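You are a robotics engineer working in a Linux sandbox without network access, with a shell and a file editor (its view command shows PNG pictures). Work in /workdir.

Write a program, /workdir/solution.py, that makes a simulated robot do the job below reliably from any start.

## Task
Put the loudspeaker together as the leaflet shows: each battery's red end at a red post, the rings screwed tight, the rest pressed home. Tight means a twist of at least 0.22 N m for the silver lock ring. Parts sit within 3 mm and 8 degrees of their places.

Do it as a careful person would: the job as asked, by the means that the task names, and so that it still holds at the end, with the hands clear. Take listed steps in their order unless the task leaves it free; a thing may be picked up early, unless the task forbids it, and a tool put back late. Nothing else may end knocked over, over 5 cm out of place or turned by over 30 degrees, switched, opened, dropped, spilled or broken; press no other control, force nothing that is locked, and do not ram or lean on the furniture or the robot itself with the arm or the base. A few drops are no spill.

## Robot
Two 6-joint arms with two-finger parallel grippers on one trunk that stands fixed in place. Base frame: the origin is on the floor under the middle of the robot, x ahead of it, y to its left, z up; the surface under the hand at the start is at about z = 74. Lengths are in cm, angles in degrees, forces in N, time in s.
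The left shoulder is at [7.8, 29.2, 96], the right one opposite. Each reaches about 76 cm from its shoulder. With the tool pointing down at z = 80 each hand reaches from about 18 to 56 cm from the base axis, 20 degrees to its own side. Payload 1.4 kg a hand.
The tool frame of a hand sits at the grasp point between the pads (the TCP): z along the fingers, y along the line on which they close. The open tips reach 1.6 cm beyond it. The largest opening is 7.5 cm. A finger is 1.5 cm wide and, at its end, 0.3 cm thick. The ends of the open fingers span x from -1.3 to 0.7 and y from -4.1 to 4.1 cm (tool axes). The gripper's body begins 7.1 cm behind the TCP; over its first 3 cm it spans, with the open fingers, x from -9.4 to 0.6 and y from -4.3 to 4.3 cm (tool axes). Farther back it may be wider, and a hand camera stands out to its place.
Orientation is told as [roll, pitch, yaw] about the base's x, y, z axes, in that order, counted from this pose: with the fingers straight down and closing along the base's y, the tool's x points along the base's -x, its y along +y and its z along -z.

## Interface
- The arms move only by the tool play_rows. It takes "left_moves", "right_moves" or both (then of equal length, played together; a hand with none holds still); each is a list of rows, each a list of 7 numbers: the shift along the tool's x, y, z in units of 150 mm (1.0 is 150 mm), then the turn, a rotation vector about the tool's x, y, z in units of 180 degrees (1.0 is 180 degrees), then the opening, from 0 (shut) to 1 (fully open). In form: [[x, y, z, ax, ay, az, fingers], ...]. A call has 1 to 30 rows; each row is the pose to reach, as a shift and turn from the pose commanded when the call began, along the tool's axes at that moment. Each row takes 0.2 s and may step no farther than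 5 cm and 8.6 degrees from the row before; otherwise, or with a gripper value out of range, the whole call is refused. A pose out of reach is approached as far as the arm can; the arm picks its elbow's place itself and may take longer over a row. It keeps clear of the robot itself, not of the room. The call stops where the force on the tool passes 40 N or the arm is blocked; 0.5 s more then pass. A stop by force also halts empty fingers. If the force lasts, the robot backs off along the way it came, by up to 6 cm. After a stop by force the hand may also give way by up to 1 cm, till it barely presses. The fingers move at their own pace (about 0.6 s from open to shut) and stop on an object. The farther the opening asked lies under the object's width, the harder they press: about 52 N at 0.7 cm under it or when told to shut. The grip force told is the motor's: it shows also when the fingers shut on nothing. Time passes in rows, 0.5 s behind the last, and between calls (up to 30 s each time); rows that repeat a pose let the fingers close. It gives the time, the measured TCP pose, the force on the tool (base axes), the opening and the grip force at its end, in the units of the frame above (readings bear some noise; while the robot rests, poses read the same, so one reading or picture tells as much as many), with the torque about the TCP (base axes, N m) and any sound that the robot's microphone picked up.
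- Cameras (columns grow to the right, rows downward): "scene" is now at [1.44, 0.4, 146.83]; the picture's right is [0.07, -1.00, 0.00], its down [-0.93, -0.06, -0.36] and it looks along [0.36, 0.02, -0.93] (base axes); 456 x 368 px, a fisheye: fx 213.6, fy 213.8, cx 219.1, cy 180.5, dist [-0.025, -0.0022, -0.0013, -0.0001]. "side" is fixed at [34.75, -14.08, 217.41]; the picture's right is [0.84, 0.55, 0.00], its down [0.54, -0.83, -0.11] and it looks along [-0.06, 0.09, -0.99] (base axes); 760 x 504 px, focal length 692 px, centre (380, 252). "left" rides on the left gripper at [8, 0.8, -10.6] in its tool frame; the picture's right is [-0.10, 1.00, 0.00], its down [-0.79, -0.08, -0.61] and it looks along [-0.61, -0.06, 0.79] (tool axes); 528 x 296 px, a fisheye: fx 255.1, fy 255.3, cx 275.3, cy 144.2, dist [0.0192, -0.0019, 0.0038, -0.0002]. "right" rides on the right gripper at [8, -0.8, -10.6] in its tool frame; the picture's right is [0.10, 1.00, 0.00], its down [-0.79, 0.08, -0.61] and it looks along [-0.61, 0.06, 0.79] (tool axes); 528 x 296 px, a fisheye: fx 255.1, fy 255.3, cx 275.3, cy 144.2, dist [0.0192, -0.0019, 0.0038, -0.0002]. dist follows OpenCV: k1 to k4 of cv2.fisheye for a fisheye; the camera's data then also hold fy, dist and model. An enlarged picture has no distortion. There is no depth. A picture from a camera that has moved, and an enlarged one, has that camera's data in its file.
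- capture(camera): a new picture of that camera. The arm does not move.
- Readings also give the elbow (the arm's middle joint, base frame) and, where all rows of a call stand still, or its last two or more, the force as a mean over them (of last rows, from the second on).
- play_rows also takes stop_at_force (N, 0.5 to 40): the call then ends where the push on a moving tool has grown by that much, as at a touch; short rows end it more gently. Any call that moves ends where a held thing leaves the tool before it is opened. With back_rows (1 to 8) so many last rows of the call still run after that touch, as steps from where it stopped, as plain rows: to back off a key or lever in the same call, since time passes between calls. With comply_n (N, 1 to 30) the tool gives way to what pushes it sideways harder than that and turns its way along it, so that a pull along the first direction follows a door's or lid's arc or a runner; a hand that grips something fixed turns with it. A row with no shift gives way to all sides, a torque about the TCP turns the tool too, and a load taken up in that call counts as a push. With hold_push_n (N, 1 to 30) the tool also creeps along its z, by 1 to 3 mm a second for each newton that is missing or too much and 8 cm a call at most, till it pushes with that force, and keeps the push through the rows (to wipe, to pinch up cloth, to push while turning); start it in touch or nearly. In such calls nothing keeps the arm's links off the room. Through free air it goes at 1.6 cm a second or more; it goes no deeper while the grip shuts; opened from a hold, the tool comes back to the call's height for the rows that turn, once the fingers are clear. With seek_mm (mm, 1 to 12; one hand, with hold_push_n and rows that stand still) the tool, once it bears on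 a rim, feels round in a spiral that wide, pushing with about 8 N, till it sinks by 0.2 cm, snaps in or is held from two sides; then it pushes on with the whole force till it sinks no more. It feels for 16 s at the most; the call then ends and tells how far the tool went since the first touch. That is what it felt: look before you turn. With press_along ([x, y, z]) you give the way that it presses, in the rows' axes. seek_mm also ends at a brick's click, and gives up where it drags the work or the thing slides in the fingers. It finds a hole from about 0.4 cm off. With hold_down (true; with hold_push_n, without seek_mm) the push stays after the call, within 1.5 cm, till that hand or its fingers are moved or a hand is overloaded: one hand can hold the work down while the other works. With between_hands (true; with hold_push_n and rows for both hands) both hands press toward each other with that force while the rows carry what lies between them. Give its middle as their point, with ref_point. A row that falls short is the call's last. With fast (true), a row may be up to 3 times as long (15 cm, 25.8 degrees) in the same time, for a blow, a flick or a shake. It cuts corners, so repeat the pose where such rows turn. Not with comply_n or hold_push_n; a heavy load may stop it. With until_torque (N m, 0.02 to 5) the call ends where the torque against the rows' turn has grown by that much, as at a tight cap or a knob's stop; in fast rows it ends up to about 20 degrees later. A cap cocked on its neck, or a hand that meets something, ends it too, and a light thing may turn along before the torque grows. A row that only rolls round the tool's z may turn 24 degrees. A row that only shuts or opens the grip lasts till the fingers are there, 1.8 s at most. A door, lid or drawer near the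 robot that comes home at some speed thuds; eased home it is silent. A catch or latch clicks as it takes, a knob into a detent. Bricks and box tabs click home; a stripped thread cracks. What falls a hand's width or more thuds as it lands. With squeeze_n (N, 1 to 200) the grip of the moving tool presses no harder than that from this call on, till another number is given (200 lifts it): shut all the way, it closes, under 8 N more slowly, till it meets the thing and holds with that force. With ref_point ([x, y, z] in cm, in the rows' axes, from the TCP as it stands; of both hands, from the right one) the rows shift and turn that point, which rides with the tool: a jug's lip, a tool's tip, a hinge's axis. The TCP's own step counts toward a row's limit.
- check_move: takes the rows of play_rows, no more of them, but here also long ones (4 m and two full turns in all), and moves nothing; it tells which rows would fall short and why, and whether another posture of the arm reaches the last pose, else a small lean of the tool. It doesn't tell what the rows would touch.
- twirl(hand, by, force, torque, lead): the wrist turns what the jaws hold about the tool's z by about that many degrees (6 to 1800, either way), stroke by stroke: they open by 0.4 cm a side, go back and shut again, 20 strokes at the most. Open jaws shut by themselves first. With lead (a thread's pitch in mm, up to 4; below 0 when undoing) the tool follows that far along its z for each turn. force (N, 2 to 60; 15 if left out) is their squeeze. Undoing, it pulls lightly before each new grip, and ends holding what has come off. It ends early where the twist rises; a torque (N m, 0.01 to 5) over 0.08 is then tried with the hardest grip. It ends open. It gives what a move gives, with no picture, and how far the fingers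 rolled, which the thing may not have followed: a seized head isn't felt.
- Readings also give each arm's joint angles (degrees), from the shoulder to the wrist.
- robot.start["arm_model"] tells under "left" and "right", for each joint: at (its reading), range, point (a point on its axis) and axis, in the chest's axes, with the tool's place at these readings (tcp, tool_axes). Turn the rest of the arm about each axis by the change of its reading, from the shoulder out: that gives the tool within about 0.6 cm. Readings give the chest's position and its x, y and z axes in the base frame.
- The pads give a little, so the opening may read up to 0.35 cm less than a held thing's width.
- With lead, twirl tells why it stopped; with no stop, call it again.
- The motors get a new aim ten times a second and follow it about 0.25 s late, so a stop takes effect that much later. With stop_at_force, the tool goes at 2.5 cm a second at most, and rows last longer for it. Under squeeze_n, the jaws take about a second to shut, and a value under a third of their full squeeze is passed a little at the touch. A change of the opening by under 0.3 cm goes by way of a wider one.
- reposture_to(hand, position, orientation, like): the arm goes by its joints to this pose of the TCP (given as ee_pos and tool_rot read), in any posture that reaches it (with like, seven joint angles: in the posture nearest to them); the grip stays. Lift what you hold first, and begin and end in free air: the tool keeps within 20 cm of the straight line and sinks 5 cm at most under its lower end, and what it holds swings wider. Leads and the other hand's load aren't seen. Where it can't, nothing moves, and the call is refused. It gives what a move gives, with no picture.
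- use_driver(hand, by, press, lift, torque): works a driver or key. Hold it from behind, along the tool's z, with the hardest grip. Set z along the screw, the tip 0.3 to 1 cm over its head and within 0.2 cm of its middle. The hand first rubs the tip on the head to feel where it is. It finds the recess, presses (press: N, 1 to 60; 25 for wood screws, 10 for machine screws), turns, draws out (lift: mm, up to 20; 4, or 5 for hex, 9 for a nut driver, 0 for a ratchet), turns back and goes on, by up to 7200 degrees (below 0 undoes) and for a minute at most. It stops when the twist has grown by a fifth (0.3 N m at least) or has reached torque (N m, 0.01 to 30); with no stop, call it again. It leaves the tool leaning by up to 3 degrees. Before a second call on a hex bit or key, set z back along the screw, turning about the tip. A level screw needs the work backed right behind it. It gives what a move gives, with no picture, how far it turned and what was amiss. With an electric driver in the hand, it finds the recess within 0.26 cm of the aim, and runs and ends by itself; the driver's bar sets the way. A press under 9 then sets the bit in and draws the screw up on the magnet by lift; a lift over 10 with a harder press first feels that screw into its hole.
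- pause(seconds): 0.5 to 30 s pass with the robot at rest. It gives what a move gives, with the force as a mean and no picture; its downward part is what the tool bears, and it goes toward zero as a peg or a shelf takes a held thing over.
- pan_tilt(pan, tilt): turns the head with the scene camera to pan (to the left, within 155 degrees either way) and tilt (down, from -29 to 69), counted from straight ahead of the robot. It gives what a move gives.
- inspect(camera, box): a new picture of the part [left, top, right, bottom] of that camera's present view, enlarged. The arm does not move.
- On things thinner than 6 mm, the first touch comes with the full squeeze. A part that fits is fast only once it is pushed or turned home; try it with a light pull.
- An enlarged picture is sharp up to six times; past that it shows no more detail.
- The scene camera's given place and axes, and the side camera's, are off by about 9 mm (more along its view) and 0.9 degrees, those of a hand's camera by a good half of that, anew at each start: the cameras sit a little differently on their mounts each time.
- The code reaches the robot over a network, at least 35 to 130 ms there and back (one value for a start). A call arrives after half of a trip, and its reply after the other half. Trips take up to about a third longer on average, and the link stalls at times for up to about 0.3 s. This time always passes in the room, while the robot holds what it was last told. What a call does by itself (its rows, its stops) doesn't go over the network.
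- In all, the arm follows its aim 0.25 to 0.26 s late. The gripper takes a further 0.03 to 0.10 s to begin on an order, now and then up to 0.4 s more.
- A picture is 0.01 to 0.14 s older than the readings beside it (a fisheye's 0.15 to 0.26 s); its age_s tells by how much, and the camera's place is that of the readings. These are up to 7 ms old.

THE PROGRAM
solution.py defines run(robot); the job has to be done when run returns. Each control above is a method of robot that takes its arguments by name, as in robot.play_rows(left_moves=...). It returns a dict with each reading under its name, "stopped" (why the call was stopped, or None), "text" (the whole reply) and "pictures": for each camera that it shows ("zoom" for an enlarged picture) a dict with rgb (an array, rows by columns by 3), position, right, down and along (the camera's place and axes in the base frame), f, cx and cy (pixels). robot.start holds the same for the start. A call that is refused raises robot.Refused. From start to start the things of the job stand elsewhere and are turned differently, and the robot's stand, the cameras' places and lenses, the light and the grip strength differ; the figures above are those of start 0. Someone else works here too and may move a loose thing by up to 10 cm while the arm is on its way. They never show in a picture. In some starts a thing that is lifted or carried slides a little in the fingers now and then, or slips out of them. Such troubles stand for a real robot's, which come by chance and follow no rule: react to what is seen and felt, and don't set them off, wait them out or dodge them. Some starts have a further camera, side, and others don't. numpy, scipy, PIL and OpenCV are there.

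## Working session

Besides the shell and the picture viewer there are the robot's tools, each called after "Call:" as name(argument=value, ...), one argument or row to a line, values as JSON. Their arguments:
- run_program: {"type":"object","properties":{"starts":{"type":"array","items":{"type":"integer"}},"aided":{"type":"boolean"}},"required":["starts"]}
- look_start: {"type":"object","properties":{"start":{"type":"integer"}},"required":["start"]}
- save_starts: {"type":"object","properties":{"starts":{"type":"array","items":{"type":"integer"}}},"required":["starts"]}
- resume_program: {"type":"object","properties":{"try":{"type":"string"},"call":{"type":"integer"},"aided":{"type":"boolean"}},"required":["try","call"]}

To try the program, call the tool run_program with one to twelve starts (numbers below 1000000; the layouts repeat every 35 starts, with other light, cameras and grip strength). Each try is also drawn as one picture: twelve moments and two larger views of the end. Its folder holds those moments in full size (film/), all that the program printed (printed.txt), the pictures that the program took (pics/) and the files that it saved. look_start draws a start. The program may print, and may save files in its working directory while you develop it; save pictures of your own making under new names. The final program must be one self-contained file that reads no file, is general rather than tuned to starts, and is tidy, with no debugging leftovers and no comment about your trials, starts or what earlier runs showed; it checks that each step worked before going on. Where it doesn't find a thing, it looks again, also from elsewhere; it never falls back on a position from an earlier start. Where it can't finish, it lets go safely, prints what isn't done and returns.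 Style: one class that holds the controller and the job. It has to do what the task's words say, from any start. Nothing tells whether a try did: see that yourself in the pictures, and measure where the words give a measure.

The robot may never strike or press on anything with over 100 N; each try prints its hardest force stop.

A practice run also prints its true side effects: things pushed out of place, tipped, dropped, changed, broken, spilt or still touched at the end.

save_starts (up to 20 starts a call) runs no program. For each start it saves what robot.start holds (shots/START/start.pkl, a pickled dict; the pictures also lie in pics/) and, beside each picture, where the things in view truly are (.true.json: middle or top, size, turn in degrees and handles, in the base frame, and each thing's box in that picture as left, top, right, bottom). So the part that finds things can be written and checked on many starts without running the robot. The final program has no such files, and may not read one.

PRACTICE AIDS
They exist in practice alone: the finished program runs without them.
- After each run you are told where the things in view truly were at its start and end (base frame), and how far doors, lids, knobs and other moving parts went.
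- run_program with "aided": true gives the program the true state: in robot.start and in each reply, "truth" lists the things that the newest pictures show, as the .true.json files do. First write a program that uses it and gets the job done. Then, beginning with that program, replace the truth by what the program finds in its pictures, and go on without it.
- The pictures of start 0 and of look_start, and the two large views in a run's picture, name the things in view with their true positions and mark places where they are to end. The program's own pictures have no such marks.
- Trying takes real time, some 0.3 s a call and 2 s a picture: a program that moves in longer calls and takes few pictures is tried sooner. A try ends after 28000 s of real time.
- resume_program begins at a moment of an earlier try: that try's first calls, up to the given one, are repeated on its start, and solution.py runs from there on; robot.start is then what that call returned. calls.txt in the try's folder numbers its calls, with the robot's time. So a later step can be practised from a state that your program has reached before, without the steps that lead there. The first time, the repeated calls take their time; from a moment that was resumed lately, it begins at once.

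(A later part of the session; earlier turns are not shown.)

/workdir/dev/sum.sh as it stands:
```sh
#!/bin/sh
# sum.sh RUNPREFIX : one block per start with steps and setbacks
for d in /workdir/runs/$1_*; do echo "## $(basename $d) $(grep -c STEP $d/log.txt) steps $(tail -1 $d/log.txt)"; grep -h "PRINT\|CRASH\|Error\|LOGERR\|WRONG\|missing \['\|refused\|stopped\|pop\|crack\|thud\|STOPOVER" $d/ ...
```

```bash
cd /workdir && N=14 W=130 dev/sum.sh 017
```

```text
## 017_start0 16 steps [914 1730s] END real 3419 cpu 452
[98]  the arm was stopped.
[110] choose left cost 36.3 w 1.8 STOPOVER from [-25.3 -13.4 -0.4] tilt 91 pick lean -19 roll 1 yaw -32 place lean -18 roll 10 yaw
[645]  the tweeter is not where it was.
[652] choose right cost 40.4 w 2.3 STOPOVER from [-22.6 -30.4 -0.] tilt 69 pick lean -9 roll -0 yaw 9 place lean -8 roll 9 yaw 117
[654] choose right cost 22.5 w 2.0 STOPOVER ROUGH from [-22.2 -30.1 -0.2] tilt 67 pick lean -16 roll -20 yaw -90 place False cpu 7
[914] PRINT The loudspeaker is assembled.
## 017_start1 13 steps [1143 2428s] END real 5728 cpu 945
[11] search_bench missing [] WRONG tweeter [-25.4 27.8 -0.1] d 0.4 tilt 1/180
[514]  !! stopped in row 12 (left hand): the held thing left the tool; the commanded pose is now the measured one
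[514]  the arm was stopped.
[736]  !! heard: pop
[764]  the grille is not where it was.
[772] search_bench missing [] WRONG tweeter [-25.4 27.8 -0.1] d 0.4 tilt 1/180
[929]  the grille does not go in.
[946] search_bench missing [] WRONG tweeter [-25.4 27.8 -0.1] d 0.4 tilt 1/180
[1034] choose left cost 44.4 w 2.3 STOPOVER from [-25.1 28.1 -0.1] tilt 179 pick lean 47 roll 0 yaw -79 place lean -23 roll -9 yaw
[1100]  the tube cannot be gripped as it lies.
[1109] search_bench missing [] WRONG tube [4.7 6.7 1.1] d 12.3 tilt 1/81
[1109]  the tube cannot be gripped as it lies.
[1113] search_bench missing [] WRONG tube [4.6 -8.7 1.1] d 9.8 tilt 101/81
[1113]  the tube cannot be gripped as it lies.
## 017_start11 16 steps [1494 2651s] END real 5536 cpu 392
[11] search_bench missing [] WRONG woofer [-24.3 8.1 0.6] d 0.6 tilt 58/0
[224]  !! stopped in row 1 (right hand): the held thing left the tool; the commanded pose is now the measured one
[224]  the arm was stopped.
[232] search_bench missing [] WRONG woofer [-24.3 8.1 0.6] d 0.6 tilt 58/0
[576]  !! stopped in row 12 (right hand): the held thing left the tool; the commanded pose is now the measured one
[576]  the arm was stopped.
[760]  the grille does not go in.
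[1048]  the grille does not go in.
[1494] PRINT The loudspeaker is assembled.
## 017_start12 10 steps [1004 2477s] END real 5710 cpu 1228
[11] search_bench missing [] WRONG grille [-22.3 26.4 0.8] d 0.6 tilt 21/24
[84] choose right cost 19.2 w 1.8 STOPOVER ROUGH from [-24.1 7.4 -0.2] tilt 91 pick lean 25 roll 14 yaw 107 place False cpu 85
[93]  the arm was stopped.
[101] search_bench missing [] WRONG grille [-22.3 26.4 0.8] d 0.6 tilt 21/23
[101] choose right cost 19.7 w 2.4 STOPOVER ROUGH from [-24.1 7.4 -0.2] tilt 91 pick lean 33 roll 3 yaw 119 place False cpu 81
[314]  !! stopped in row 13 (left hand): the held thing left the tool; the commanded pose is now the measured one
[314]  the arm was stopped.
[323] search_bench missing [] WRONG grille [-22.3 26.4 0.8] d 0.6 tilt 21/23 | WRONG baffle [-5.8 0.1 2.9] d 0.8 tilt 22/28
[400]  the arm was stopped.
[409] search_bench missing [] WRONG grille [-22.3 26.4 0.8] d 0.6 tilt 21/22
[415]  the arm was stopped.
[424] search_bench missing [] WRONG grille [-22.3 26.4 0.8] d 0.6 tilt 21/22
[428]  the arm was stopped.
[437] search_bench missing [] WRONG grille [-22.3 26.4 0.8] d 0.6 tilt 21/22
## 017_start13 16 steps [1012 1920s] END real 3839 cpu 463
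[11] search_bench missing [] WRONG grille [-24.8 3.4 -0.5] d 0.5 tilt 2/0
[41]  !! stopped in row 4 (left hand): the force on the tool passed its limit at 40 N (the readings are from after the stop); the 
[41]  the arm was stopped.
[49] search_bench missing [] WRONG grille [-24.8 3.4 -0.5] d 0.5 tilt 2/0
[266]  the woofer is not where it was.
[273] search_bench missing [] WRONG grille [-24.8 3.4 -0.5] d 0.5 tilt 2/0
[778]  !! stopped in row 4 (left hand): the force on the tool passed its limit at 40 N (the readings are from after the stop); the
[778]  the arm was stopped.
[797] search_bench missing [] WRONG tube [4.7 -5.8 1.1] d 25.8 tilt 1/0
[797]  the tube cannot be gripped as it lies.
[801] search_bench missing [] WRONG tube [4.6 7.5 1.1] d 32.7 tilt 2/0
[801]  the tube cannot be gripped as it lies.
[805] search_bench missing [] WRONG tube [4.3 -8.9 0.9] d 24.5 tilt 82/0
[805]  the tube cannot be gripped as it lies.
## 017_start14 12 steps [977 2495s] END real 5709 cpu 1277
[94]  !! stopped in row 13 (right hand): the held thing left the tool; the commanded pose is now the measured one
[94]  the arm was stopped.
[689]  the grille does not go in.
[753]  the tweeter is not where it was.
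[761] search_bench missing [] WRONG tweeter [5. 6.3 1.1] d 14.2 tilt 69/0
[800]  the tweeter does not sit in the fingers as it should.
[824]  the tweeter cannot be gripped as it lies.
[833] search_bench missing [] WRONG tweeter [4.5 -8. 1.] d 2.3 tilt 1/0
[833]  the tweeter cannot be gripped as it lies.
[839]  the tweeter is not where it was.
[847] search_bench missing ['tweeter'] 
[847] search_bench missing ['tweeter'] 
[849]  the tweeter cannot be gripped as it lies.
[857] search_bench missing ['tweeter'] 
## 017_start16 16 steps [1414 2700s] END real 5701 cpu 772
[63]  the arm was stopped.
[79]  the arm was stopped.
[100]  the arm was stopped.
[102] PRINT While clearing the right hand: the arm was stopped.
[104] PRINT While clearing the right hand: the arm was stopped.
[106] PRINT While clearing the right hand: the arm was stopped.
[110] search_bench missing ['battery', 'board', 'baffle', 'woofer', 'ring', 'grille', 'tweeter'] 
[110] search_bench missing ['battery', 'board', 'baffle', 'woofer', 'ring', 'grille', 'tweeter'] 
[197] PRINT While clearing the right hand: the battery is not where it was.
[875]  the grille does not go in.
[977]  the arm was stopped.
[993]  the arm was stopped.
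[1010]  the arm was stopped.
[1026]  the arm was stopped.
## 017_start3 12 steps [931 2418s] END real 5418 cpu 1107
[11] search_bench missing [] WRONG grille [-22.5 -28.3 0.5] d 0.5 tilt 32/19
[104]  the case is not recognised.
[560]  !! stopped in row 3 (left hand): the arm was blocked (hand on something outside); the commanded pose is now the measured on
[560]  the arm was stopped.
[582] search_bench missing [] WRONG grille [-22.6 -28.4 0.6] d 0.5 tilt 33/18
[688]  !! stopped in row 3 (right hand): the arm was blocked (hand on something outside); the commanded pose is now the measured o
[688]  the arm was stopped.
[705]  !! stopped in row 3 (right hand): the arm was blocked (hand on something outside); the commanded pose is now the measured o
[705]  the arm was stopped.
[724]  !! stopped in row 3 (right hand): the arm was blocked (hand on something outside); the commanded pose is now the measured o
[724]  the arm was stopped.
[743]  !! stopped in row 3 (right hand): the arm was blocked (hand on something outside); the commanded pose is now the measured o
[743]  the arm was stopped.
[781]  the tweeter cannot be gripped as it lies.
## 017_start5 16 steps [1689 2893s] END real 5700 cpu 475
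[85]  the grip on the battery missed.
[102]  the grip on the battery missed.
[118]  the grip on the battery missed.
[316] choose right cost 31.0 w 4.7 STOPOVER from [10.9 5. 0.6] tilt 58 pick lean 26 roll 9 yaw -1 place lean 25 roll 9 yaw 95 cpu 
[512]  the ring does not get tight.
[992] choose right cost 33.7 w 5.8 STOPOVER from [10.1 -17. -0.3] tilt 90 pick lean 18 roll -0 yaw -18 place lean 18 roll 0 yaw 90
[1127]  the bumper does not go in.
[1147] search_bench missing [] WRONG bumper [-12.5 -15. 1.6] d 0.0 tilt 1/180
[1259]  the bumper does not go in.
[1278] search_bench missing [] WRONG bumper [-12.7 -15. 1.6] d 0.1 tilt 1/180
[1398]  the bumper does not go in.
[1418] search_bench missing [] WRONG bumper [-12.8 -15.1 1.6] d 0.1 tilt 1/180
[1530]  the bumper does not go in.
[1551] search_bench missing [] WRONG bumper [-12.8 -15. 1.6] d 0.0 tilt 1/180
## 017_start7 9 steps [998 2459s] END real 5705 cpu 1238
[11] search_bench missing ['grille'] WRONG grille [-22.6 23.5 1.2] d 1.1 tilt 20/22 | WRONG tube [-22.6 28.4 -0.1] d 23.9 tilt 76/
[154]  the battery does not go in.
[174] search_bench missing [] WRONG grille [-22.6 23.5 1.2] d 1.1 tilt 20/22 | WRONG tube [-22.6 28.4 -0.1] d 23.9 tilt 76/0 | WRO
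[435] choose right cost 28.3 w 4.7 STOPOVER from [10.9 -14.7 0.6] tilt 58 pick lean 20 roll 8 yaw 11 place lean 19 roll -9 yaw 85 
[614]  the ring does not get tight.
[808]  the grille is not where it was.
[816] search_bench missing [] WRONG tube [-22.6 28.4 -0.1] d 23.9 tilt 76/0 | WRONG grille [-22.9 -20.3 1.2] d 1.2 tilt 20/19 | WR
[820]  the grille is not where it was.
[828] search_bench missing [] WRONG tube [-22.6 28.4 -0.1] d 23.9 tilt 76/0 | WRONG grille [-22.7 23.5 1.1] d 1.0 tilt 18/20 | WRO
[833]  the grille is not where it was.
[841] search_bench missing ['grille'] WRONG tube [-22.6 28.4 -0.1] d 23.9 tilt 76/0 | WRONG grille [-22.9 -20.3 1.1] d 1.1 tilt 17
[843] choose right cost 21.2 w 3.2 STOPOVER ROUGH from [-23. -20.7 0.6] tilt 23 pick lean -4 roll -1 yaw -1 place False cpu 4
[845]  the grille is not where it was.
[853] search_bench missing ['grille'] WRONG tube [-22.6 28.4 -0.1] d 23.9 tilt 76/0
## 017_start8 16 steps [1500 2523s] END real 5590 cpu 430
[11] search_bench missing [] WRONG ring [-10.9 -33.3 0.1] d 0.6 tilt 4/12
[706]  the grille does not go in.
[858]  the grille does not go in.
[948]  !! heard: pop
[1056]  !! stopped in row 3 (right hand): the arm was blocked (hand on something outside); the commanded pose is now the measured 
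[1056]  the arm was stopped.
[1299]  the bumper does not go in.
[1500] PRINT The loudspeaker is assembled.
## 017_start9 16 steps [966 1796s] END real 3664 cpu 284
[608]  the ring does not get tight.
[966] PRINT The loudspeaker is assembled.
```

```bash
cd /workdir && cat src/60_handling.py
```

```text
    # ------------------------------------------------------------ choosing grasps

    def stances(self, arm, kind, pose, grasps, spare, lifts=(0,), every=1):
        """For each grasp of a part at a pose: the least cost, and the spun and lifted pose that has it."""
        spins = PARTS[kind].spins[::every if len(PARTS[kind].spins) > 2 else 1]
        poses = np.array([shift(0, 0, lift) @ pose @ spin for lift in lifts for spin in spins])
        costs = np.full((len(grasps.tools), len(poses)), np.inf)
        downward = grasps.tools[:, :3, 2] @ poses[:, 2, :3].T < -0.5
        level = np.abs(grasps.tools[:, :3, 1] @ poses[:, 2, :3].T) < 0.6
        for width in np.unique(grasps.widths):
            rows, columns = np.nonzero(downward & level & (grasps.widths == width)[:, None])
            if len(rows):
                costs[rows, columns] = stance_cost(arm, self.maps, poses[columns] @ grasps.tools[rows], width, spare)
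        costs += np.repeat(np.array(lifts) * 2 + (np.array(lifts) > 0), len(spins))
        return costs.min(1), poses[costs.argmin(1)]

    def seat_ways(self, arm, kind, seat, grasps):
        """For each grasp: what it costs to put the part in its seat, and the pose at which it is let go."""
        lifts = np.unique(np.linspace(0, PARTS[kind].let_go, 4))
        costs, poses = self.stances(arm, kind, seat, grasps, 0.4, lifts)
        crosswise = ((poses @ grasps.tools)[:, :3, 1] @ self.case.pose[:3, 0]) ** 2
        costs = 1.5 * costs + crosswise * shape_of(kind).radius / 2
        return Record(grasps=grasps, costs=costs, poses=poses, final=np.ones(len(costs), bool))

    def stopovers(self, kind):
        """Poses in which a part can be laid down on free, flat spots of the bench."""
        shape = shape_of(kind)
        top, bottom = widened(self.maps[0], min(shape.radius, 4) + 2), -widened(-self.ground, min(shape.radius, 4) + 0.5)
        spots = PLAN_GRID[::4, ::4].reshape(-1, 3)
        spots = spots[((top - bottom)[cells_of(spots)] < 0.2) & (apply(inverse(self.case.pose), spots)[:, 0] > TABLE_EDGE + 7)]
        spots = np.unique([spots[np.linalg.norm(spots[:, :2] - aim, axis=1).argmin()] for aim in HANDY_SPOTS], axis=0)
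        poses = []
        for pose in resting_poses(kind, 30):
            foot = apply(pose, shape.points)[:, 2].min()
            if foot > -2.85:
                poses += [shift(x, y, self.ground[cells_of(np.array([x, y]))] - foot) @ pose for x, y, _ in spots]
        footprints = [cells_of(apply(pose, shape.specks)) for pose in poses]
        return np.array([pose for pose, cells in zip(poses, footprints)
                         if self.maps[4][cells].max() - self.ground[cells].min() < MARGINS[4] + 0.2])

    def stopover_ways(self, arm, thing, stopovers, grasps):
        """For each stopover and grasp: the cost of picking up, and the cost and pose of putting down.

        A part may be put down tilted about the jaws' axis, and then drops onto its base or its side:
        by a little, or by more if it is flat or lay on its head.
        """
        flat = thing.kind in FLAT_KINDS
        angles = np.array((0, -13, 13, -26, 26, -39, 39)[:7 if thing.pose[2, 2] < -0.6 else 5 if flat else 3])
        swings = np.array([shift(FINGERTIP) @ turn(Y, degrees) @ shift(-FINGERTIP) for degrees in angles])
        rises = flat * 0.75 * shape_of(thing.kind).high[0] * np.abs(np.sin(np.radians(angles)))
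        found = [[self.stances(arm, thing.kind, pose, Record(tools=grasps.tools @ swung, widths=grasps.widths), 0.8, [rise], 2)
                  for pose in stopovers] for swung, rise in zip(swings, rises)]
        costs, poses = (np.array([[item[k] for item in row] for row in found]) for k in (0, 1))
        poses = poses @ (grasps.tools @ swings[:, None] @ np.linalg.inv(grasps.tools))[:, None]
        uprightness, at_rest = poses[..., 2, 2], stopovers[:, None, 2, 2]
        topples = np.where(at_rest > 0.9, flat & (uprightness > 0.85), (uprightness < at_rest - 0.2) & (uprightness > -0.44))
        steep, odd = np.abs(angles)[:, None, None], np.array([[oddness(thing.kind, pose)] for pose in stopovers])
        putting = np.where((steep < 20) | topples, costs + 3 * np.sqrt(steep / 13) + 60 * odd, np.inf)
        best = putting.argmin(0)
        return costs[0], putting.min(0), np.take_along_axis(poses, best[None, ..., None, None], 0)[0]

    def add_detours(self, thing, ways):
        """Lowers the costs in each arm's ways to a seat by laying the part down and gripping it anew."""
        grasps, stopovers = grasps_of(thing.kind), self.stopovers(thing.kind)
        stopovers = stopovers[stopovers[:, 2, 2] > -0.9]
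        tables = [self.stopover_ways(arm, thing, stopovers, grasps) for arm in self.arms]
        for _ in range(3):
            onward = np.min([(picking + grasps.costs + way.costs).min(1) for (picking, _, _), way in zip(tables, ways)], 0)
            for (_, putting, poses), way in zip(tables, ways):
                costs = putting + onward[:, None] + DETOUR
                better = np.flatnonzero(costs.min(0) < way.costs)
                way.costs[better], way.final[better] = costs.min(0)[better], False
                way.poses[better] = poses[costs.argmin(0)[better], better]

    def grasp_plan(self, arm, thing, way):
        """The cheapest grasp with which an arm can pick a part up and take it on its way."""
        grasps, able = way.grasps, np.flatnonzero(np.isfinite(way.costs))
        if not len(able):
            return Record(cost=np.inf)
        picking, picks = self.stances(arm, thing.kind, thing.pose, Record(tools=grasps.tools[able], widths=grasps.widths[able]), 1.2)
        total = picking + (grasps.costs + way.costs)[able]
        best = able[total.argmin()]
        return Record(cost=total.min(), arm=arm, thing=thing, way=way, grasp=grasps.tools[best], width=grasps.widths[best],
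                      spin=inverse(thing.pose) @ picks[total.argmin()], place=way.poses[best], final=way.final[best])

    def best_plan(self, thing, ways):
        return min((self.grasp_plan(arm, thing, way) for arm, way in zip(self.arms, ways)), key=lambda plan: plan.cost)

    def fancies(self, grasps, whim):
        """Random extra costs that make other grasps come first after a failure."""
        return np.abs(np.sum(grasps.tools[:, :3, :3] * self.chance.normal(size=(3, 3)), (1, 2))) * whim

    def fetch_plan(self, thing, whim=0.0):
        """The easiest way to get hold of a part at all, in order to lay it down nearer."""
        self.remap(without=thing)
        stopovers, square, rough = self.stopovers(thing.kind), [], []
        stopovers = stopovers[[oddness(thing.kind, pose) == 0 for pose in stopovers]]
        for arm in self.arms:
            grasps = grasps_of(thing.kind)
            righting = self.stopover_ways(arm, thing, stopovers, grasps)[1].min(0, initial=14)
            square.append(open_way(grasps, righting / 2 + self.fancies(grasps, whim)))
            grasps = rough_grasps(arm, thing)
            rough.append(open_way(grasps, 7 + self.fancies(grasps, whim)))
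        return min(self.best_plan(thing, square), self.best_plan(thing, rough), key=lambda plan: plan.cost)

    def choose(self, kind, seat, whim):
        """The best plan for bringing any loose part of a kind to a seat; `whim` varies it after failures."""
        grasps, plans = grasps_of(kind), []
        if not self.loose(kind):
            raise Setback(f'no {kind} is in sight')
        others = [other for name, other in self.steps if name == kind and other is not seat and not self.done(kind, other)]
        for thing in self.loose(kind):
            self.remap(without=thing)
            ways = [self.seat_ways(arm, kind, seat, grasps) for arm in self.arms]
            for way in ways:
                way.costs += self.fancies(grasps, whim)
            plan = self.best_plan(thing, ways)
            elsewhere = [self.best_plan(thing, [self.seat_ways(arm, kind, other, grasps) for arm in self.arms]).cost
                         for other in others]
            plan.thing, plan.ways, plan.regret = thing, ways, min(plan.cost, 35) - min([*elsewhere, 35])
            plans.append(plan)
        for plan in sorted(plans, key=lambda plan: plan.regret):
            if plan.cost > 2 * DETOUR:
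                fetch = self.fetch_plan(plan.thing, whim)
                if not np.isfinite(fetch.cost):
                    continue
                if not fetch.way.grasps.rough:
                    self.add_detours(plan.thing, plan.ways)
                    plan = self.best_plan(plan.thing, plan.ways)
                return plan if plan.cost < fetch.cost + 6 * DETOUR else fetch
            return plan
        self.doubted += [(kind, middle_of(thing)) for thing in self.loose(kind)]
        raise Setback(f'the {kind} cannot be gripped as it lies')

    def shut_off_later(self, thing):
        """Tells whether a part will be much harder to reach once the steps before its own are done."""
        last = max(index for index, (kind, _) in enumerate(self.steps) if kind == thing.kind)
        built = [new_thing(kind, seat) for kind, seat in self.steps[:last]]
        gone = {kind for kind, _ in self.steps[:last]} - {thing.kind}
        others, costs = [other for other in self.things if other is not thing], []
        for things in others, built + [other for other in others if other.kind not in gone]:
            self.maps = relief(self.ground, things)
            costs.append(min(self.stances(arm, thing.kind, thing.pose, grasps_of(thing.kind), 1.2)[0].min() for arm in self.arms))
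        self.remap()
        return costs[1] >= costs[0] + 3.5

    def present_grasp(self, arm):
        return Record(tools=inverse(arm.held.grip)[None], widths=np.array([arm.held.width]))

    # ------------------------------------------------------------ picking up and putting down

    def pick(self, plan):
        """Picks a part up.  Gives the plan as it was revised at close sight, or None if the part needs another."""
        arm, thing = plan.arm, plan.thing
        self.remap()
        self.engage(arm)
        arm.opening = min(plan.width + 2.0, 7.5)
        self.travel(arm, self.raised(arm, thing.pose @ plan.spin @ plan.grasp, 5.0))
        self.fix_on_thing(arm, thing, anew=True)
        self.remap(without=thing)
        expected, plan = plan.cost, self.grasp_plan(arm, thing, plan.way)
        if plan.cost > expected + DETOUR:
            return None
        self.remap()
        tool = thing.pose @ plan.spin @ plan.grasp
        arm.opening = min(plan.width + 1.2, 7.5)
        self.travel(arm, self.raised(arm, shift(2.4 * way_out(tool)) @ tool, 0))
        self.fix_on_thing(arm, thing)
        tool = thing.pose @ plan.spin @ plan.grasp
        self.settle(arm, self.raised(arm, shift(2.0 * way_out(tool)) @ tool, 0), 0.28, 0.6, 4.0, tries=2)
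        self.settle(arm, tool, 0.12, 0.09, 2.0)
        grip = inverse(true_tool(arm)) @ thing.pose @ plan.spin
        self.set_jaws(arm, plan.width + 0.4, plan.width + 0.4, plan.width, 0.0, 0.0, 0.0, squeeze_n=200)
        rough = plan.way.grasps.rough
        if not max(plan.width - 0.6 - 2.5 * rough, 0.15) < arm.width < plan.width + 0.3 + 0.3 * rough:
            self.set_jaws(arm, min(plan.width + 1.2, 7.5))
            raise Setback(f'the grip on the {thing.kind} missed')
        arm.held, thing.width, thing.snapped = thing, arm.width + 0.15 if rough else plan.width, False
        thing.grip = squared(thing.kind, grip) if rough else shift(0, -(grip @ plan.grasp)[1, 3], 0) @ grip
        self.remap()
        self.withdraw(arm, 2.5)
        self.fix_in_hand(arm)
        return plan

    def release(self, arm):
        thing = arm.held
        thing.pose, thing.grip, thing.spread = true_tool(arm) @ thing.grip, None, covariance(0.25, 5)
        arm.held = None
        self.set_jaws(arm, min(thing.width + 0.5, 7.5))
        self.withdraw(arm, 2.5)

    def put_down(self, arm, pose):
        """Sets the held part down on the bench and sees how it has come to rest."""
        thing = arm.held
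        pose = grounded(thing.kind, pose, self.ground)
        tool, points = pose @ inverse(thing.grip), apply(pose, shape_of(thing.kind).points)
        foot = apply(inverse(tool), points[points[:, 2] < points[:, 2].min() + 0.1].mean(0))
        self.sounds = ''
        self.travel(arm, self.raised(arm, tool, 1.5))
        self.settle(arm, shift(0, 0, 1.2) @ tool, 0.3, 0.4, 2.5, foot)
        self.sink(arm, tool, foot, 2.0)
        self.ease(arm)
        self.release(arm)
        thing.pose = grounded(thing.kind, shift(middle_of(thing)) @ nearest_rest(thing.kind, pose), self.ground)
        thing.spread = covariance((0.5, 0.5, 0.1), (3, 3, 8))
        self.withdraw(arm, 2.0)
        self.fix_on_thing(arm, thing, anew=True)

    def lay_down(self, arm):
        """Puts the held part on a handy spot, the right way up if the arm can."""
        thing, shape = arm.held, shape_of(arm.held.kind)
        self.remap()
        stopovers = self.stopovers(thing.kind)
        _, costs, poses = self.stopover_ways(arm, thing, stopovers, self.present_grasp(arm))
        costs = costs[:, 0] + 100 * np.array([oddness(thing.kind, pose) for pose in stopovers])
        if np.isfinite(costs.min()):
            return self.put_down(arm, poses[costs.argmin(), 0])
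        # No rest suits the grip: the part goes down as it hangs from a hand in an easy posture.
        spots = np.unique(np.array([apply(pose, shape.middle) for pose in stopovers]).round(1), axis=0)
        tools = np.vstack([shift(spot + Z) @ ATTITUDES[::7] @ shift(-apply(thing.grip, shape.middle)) for spot in spots])
        self.put_down(arm, tools[stance_cost(arm, self.maps, tools, thing.width, 0.8).argmin()] @ thing.grip)

    # ------------------------------------------------------------ putting in

    def sink(self, arm, goal, point, limit, floor=-np.inf, rim=np.inf, snug=np.inf):
        """Lets the tool down its line in `goal`, pushing harder, up to a limit, whenever it stalls.

        It ends at a snap, at the height `floor`, or early at a stall over the height `rim`.  Stalled
        between `rim` and `snug`, it wiggles.  Gives the height reached.
        """
        height, force = (apply(true_tool(arm), point) - apply(goal, point))[2], 0.0
        for _ in range(24):
            if self.snap_heard() or force > limit or height < floor + 0.08:
                break
            before, height = height, self.bear(arm, goal, point, force, min(0.4, max(height - floor, 0.1)))
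            if before - height < 0.1 and not self.snap_heard():
                if force >= 2 and height > rim:
                    break
                if force >= 2 and height > snug:
                    before, height = height, self.bear(arm, goal, point, force, 0.1, wiggles(0.5 + force / 3))
                if before - height < 0.15:
                    force += 2 + force // 4
        return height

    def observe(self, arm, seat):
        """Measures the kit and checks the grip in one picture."""
        thing, shape = arm.held, shape_of(arm.held.kind)
        target = apply(seat, shape.middle)
        view = self.hand_view(arm, (target + apply(true_tool(arm) @ thing.grip, shape.middle)) / 2, 12.0)
        fit = self.fit_in_hand(arm, view, False)
        slide, degrees = apart(thing.grip @ shift(shape.middle), fit.pose @ shift(shape.middle))
        if fit.support < 0.5 or slide > 0.12 or degrees * shape.radius > 8:
            self.fix_in_hand(arm)
        self.locate_hand(arm, view, target)

    def insert(self, arm, seat, place):
        """Sets the held part in its seat, or as far in as the fingers can follow it."""
        thing, spec, shape = arm.held, PARTS[arm.held.kind], shape_of(arm.held.kind)
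        way = self.seat_ways(arm, thing.kind, seat, self.present_grasp(arm))
        place = way.poses[0] if np.isfinite(way.costs[0]) else place
        lift = max((apply(place, shape.middle) - apply(seat, shape.middle))[2].round(2), 0)
        seat, aside = shift(0, 0, -lift) @ place, np.zeros(3)
        target = apply(seat, shape.middle) * [1, 1, 0] + apply(seat, shape.points)[:, 2].min() * Z
        foot = apply(inverse(seat), target)

        def tool_at(height):
            return shift(aside + height * Z) @ seat @ inverse(thing.grip)

        def offset():
            return apply(true_tool(arm) @ thing.grip, foot) - target

        self.sounds = ''
        self.travel(arm, self.raised(arm, tool_at(spec.entry), 1.4))
        self.observe(arm, seat)
        for nudge in NUDGES:
            aside += [*nudge, 0]
            for _ in range(3):
                degrees = min(2.0, 9 / shape.radius), min(2.0, 9 / shape.radius), spec.twist
                self.settle(arm, swung_up(arm, tool_at(spec.entry), 0.8), 0.04, 0.4, degrees, apply(thing.grip, foot))
                before = offset()
                self.observe(arm, seat)
                if length((offset() - before) * [1, 1, 0.3]) < 0.07:
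                    break
            self.lower(arm, offset()[2] - aside[2] - spec.entry + min(0.45, spec.entry - lift))
            height = self.sink(arm, tool_at(0), apply(thing.grip, foot), spec.push, lift or -np.inf,
                               max(spec.mouth - 0.25, 0.5), spec.snug)
            self.ease(arm)
            thing.snapped = self.snap_heard()
            if thing.snapped:
                return seat
            self.observe(arm, seat)
            if min(offset()[2], height + 0.15) < max(spec.snug, lift + 0.15):
                return seat
            # The height at which the part stalled is known, so it tells the pictures' error along their sight.
            error = min(offset()[2] - spec.entry, offset()[2] - spec.mouth, key=abs)
            sight = target - (true_tool(arm) @ arm.mount)[:3, 3]
            aside = sight / sight[2] * error * 0.7 * (abs(error) < 0.3)
            self.follow(arm, self.line(arm, tool_at(spec.entry + 1.2), 3.0))
            self.renew_command(arm)
        raise Setback(f'the {thing.kind} does not go in')

    def measure_seated(self, arm, thing, seat):
        """Looks at a part that should be in its seat.  Gives how far it is aside, too high and tilted."""
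        shape, point = shape_of(thing.kind), middle_of(thing)
        view = self.hand_view(arm, point, 12.0)
        self.locate_hand(arm, view, point)
        view = self.hand_view(arm, point, shape.radius + 1.0) if shape.radius < 5 else view
        view.pose = true_tool(arm) @ arm.mount
        edges_at = part_edges(thing.kind, seat, [other for other in self.things if other.seated])
        starts = [thing.pose] + [shift(0, 0, height) @ seat for height in (0, 0.35, 0.7)]
        fit = best_fit(view, edges_at, starts, covariance((0.1, 0.1, 0.3), 3), 0.15, shape.middle, seat, 0.7)
        if fit.support < 0.45 and not thing.snapped:
            self.forget(thing)
            raise Setback(f'the {thing.kind} is not in its place')
        thing.pose = fit.pose
        return deviation(thing.kind, fit.pose, seat)

    # ------------------------------------------------------------ pressing home

    def press_plan(self, arm, pose, spot):
        """The easiest pose in which the fingertips of an arm rest on a spot of a part."""
        tools = ATTITUDES.copy()
        if spot.closing is not None:
            tools = tools[np.abs(tools[:, :3, 1] @ pose[:3, :3] @ spot.closing) > 0.96]
        tools[:, :3, 3] = apply(pose, spot.point) - tools[:, :3, :3] @ FINGERTIP
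        costs = stance_cost(arm, self.maps, tools, spot.opening, 0) + np.abs(tools[:, 2, 1]) * 10 * min(spot.opening, 1)
        return Record(cost=costs.min() + 2 * arm.parked, arm=arm, tool=tools[costs.argmin()])

    def hover(self, thing, seat, spot):
        """Brings the handier arm's fingertips over a spot of a part in its seat.  Gives the plan for pressing there."""
        self.remap(without=thing)
        plan = min((self.press_plan(arm, seat, spot) for arm in self.arms), key=lambda plan: plan.cost)
        self.remap()
        if not np.isfinite(plan.cost):
            raise Setback(f'the {thing.kind} cannot be reached in its place')
        plan.proud = max(deviation(thing.kind, thing.pose, seat)[1], 0)
        self.engage(plan.arm)
        plan.arm.opening = spot.opening
        self.travel(plan.arm, self.raised(plan.arm, plan.tool, plan.proud + 1.5))
        return plan

    def press_home(self, thing, seat, spot):
        """Pushes a part down with the fingertips till it snaps in.  Gives the arm that did it."""
        self.sounds = ''
        plan, point = self.hover(thing, seat, spot), apply(seat, spot.point)
        arm = plan.arm
        self.locate_hand(arm, self.hand_view(arm, point, 12), point)
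        self.settle(arm, swung_up(arm, shift(0, 0, plan.proud) @ plan.tool, 0.7), 0.08, 0.35, 3, FINGERTIP)
        self.lower(arm, 1.1)
        self.sink(arm, plan.tool, FINGERTIP, 14, -0.7)
        self.ease(arm)
        thing.snapped |= self.snap_heard()
        self.withdraw(arm, 2.5)
        return arm

    # ------------------------------------------------------------ screwing

    def screw_plan(self, arm, seat):
        """The run of tool poses, clockwise round a ring, with which an arm turns it farthest."""
        grasps, best = grasps_of('ring'), Record(cost=np.inf)
        poses = shift(seat[:3, 3]) @ np.array([turn(Z, degrees) for degrees in range(176, -180, -SCREW_STEP)])
        for grasp, cost in zip(grasps.tools, grasps.costs):
            if grasp[2, 2] < -0.55 and grasp[2, 0] < 0.05 and apply(grasp, FINGERTIP)[2] > 0.3:
                costs = stance_cost(arm, self.maps, poses @ grasp, 5.6, 1.6)
                for count in range(4, 19):
                    runs = np.convolve(np.minimum(costs, 1e6), np.ones(count) / count, 'valid') + cost + 30 / count
                    if runs.min() + arm.parked < min(best.cost, 1e3):
                        tools = shift(0, 0, 0.2) @ poses[runs.argmin():][:count] @ grasp
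                        best = Record(cost=runs.min() + arm.parked, arm=arm, tools=tools)
        return best

    def turn_ring(self, arm, tools, squeeze):
        """One stroke on a ring.  Gives the twist (N m) that the wrist bears at its end."""
        self.settle(arm, tools[0], 0.3, 0.25, 3, tries=1)
        self.set_jaws(arm, 0.0, 0.0, 0.0, 0.0, squeeze_n=squeeze)
        if not 5.0 < arm.width < 5.9:
            raise Setback('the grip on the ring missed')
        self.follow(arm, shift(0, 0, -0.15) @ tools[1:], rest=2, free=False)
        lag = solve_joints(arm.name, arm.command) - arm.joints - lead_of(arm, arm.joints, arm.way)
        self.ease(arm)
        self.set_jaws(arm, 7.2, 7.2)
        return lag[5] * STIFFNESS[5] / tools[-1][2, 2]

    def screw_tight(self, ring, seat):
        """Turns a ring till it is tight.  The light squeeze slips before the thread is in danger."""
        self.remap(without=ring)
        plan = min((self.screw_plan(arm, seat) for arm in self.arms), key=lambda plan: plan.cost)
        self.remap()
        if not np.isfinite(plan.cost):
            raise Setback('the ring cannot be turned')
        arm, point, twists, squeeze = plan.arm, seat[:3, 3], ring.twists, RING_SQUEEZE
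        self.engage(arm)
        arm.opening = 7.2
        for tool in plan.tools[-1], plan.tools[0]:
            self.travel(arm, self.raised(arm, tool, 2.2))
            self.locate_hand(arm, self.hand_view(arm, point, 12), point)
        for stroke in range(8 + 1100 // (SCREW_STEP * (len(plan.tools) - 1))):
            free = np.clip(np.median(twists[:3] or [0]), 0.05, 0.15)
            stiff = bool(twists) and twists[-1] > free + 0.13
            tools = plan.tools[:5] if stiff else plan.tools
            twists.append(self.turn_ring(arm, tools, squeeze))
            if stiff and min(twists[-2:]) > free + TIGHT:
                ring.snapped = True
                self.withdraw(arm, 2.5)
                return arm
            slips = stiff and twists[-1] > free + 0.13 or stroke * SCREW_STEP * len(tools) > 1100
            if slips and twists[-1] < free + TIGHT:
                squeeze = min(squeeze * 1.2, 22)
            self.follow(arm, tools[::-1], rest=1)
        raise Setback('the ring does not get tight')
```

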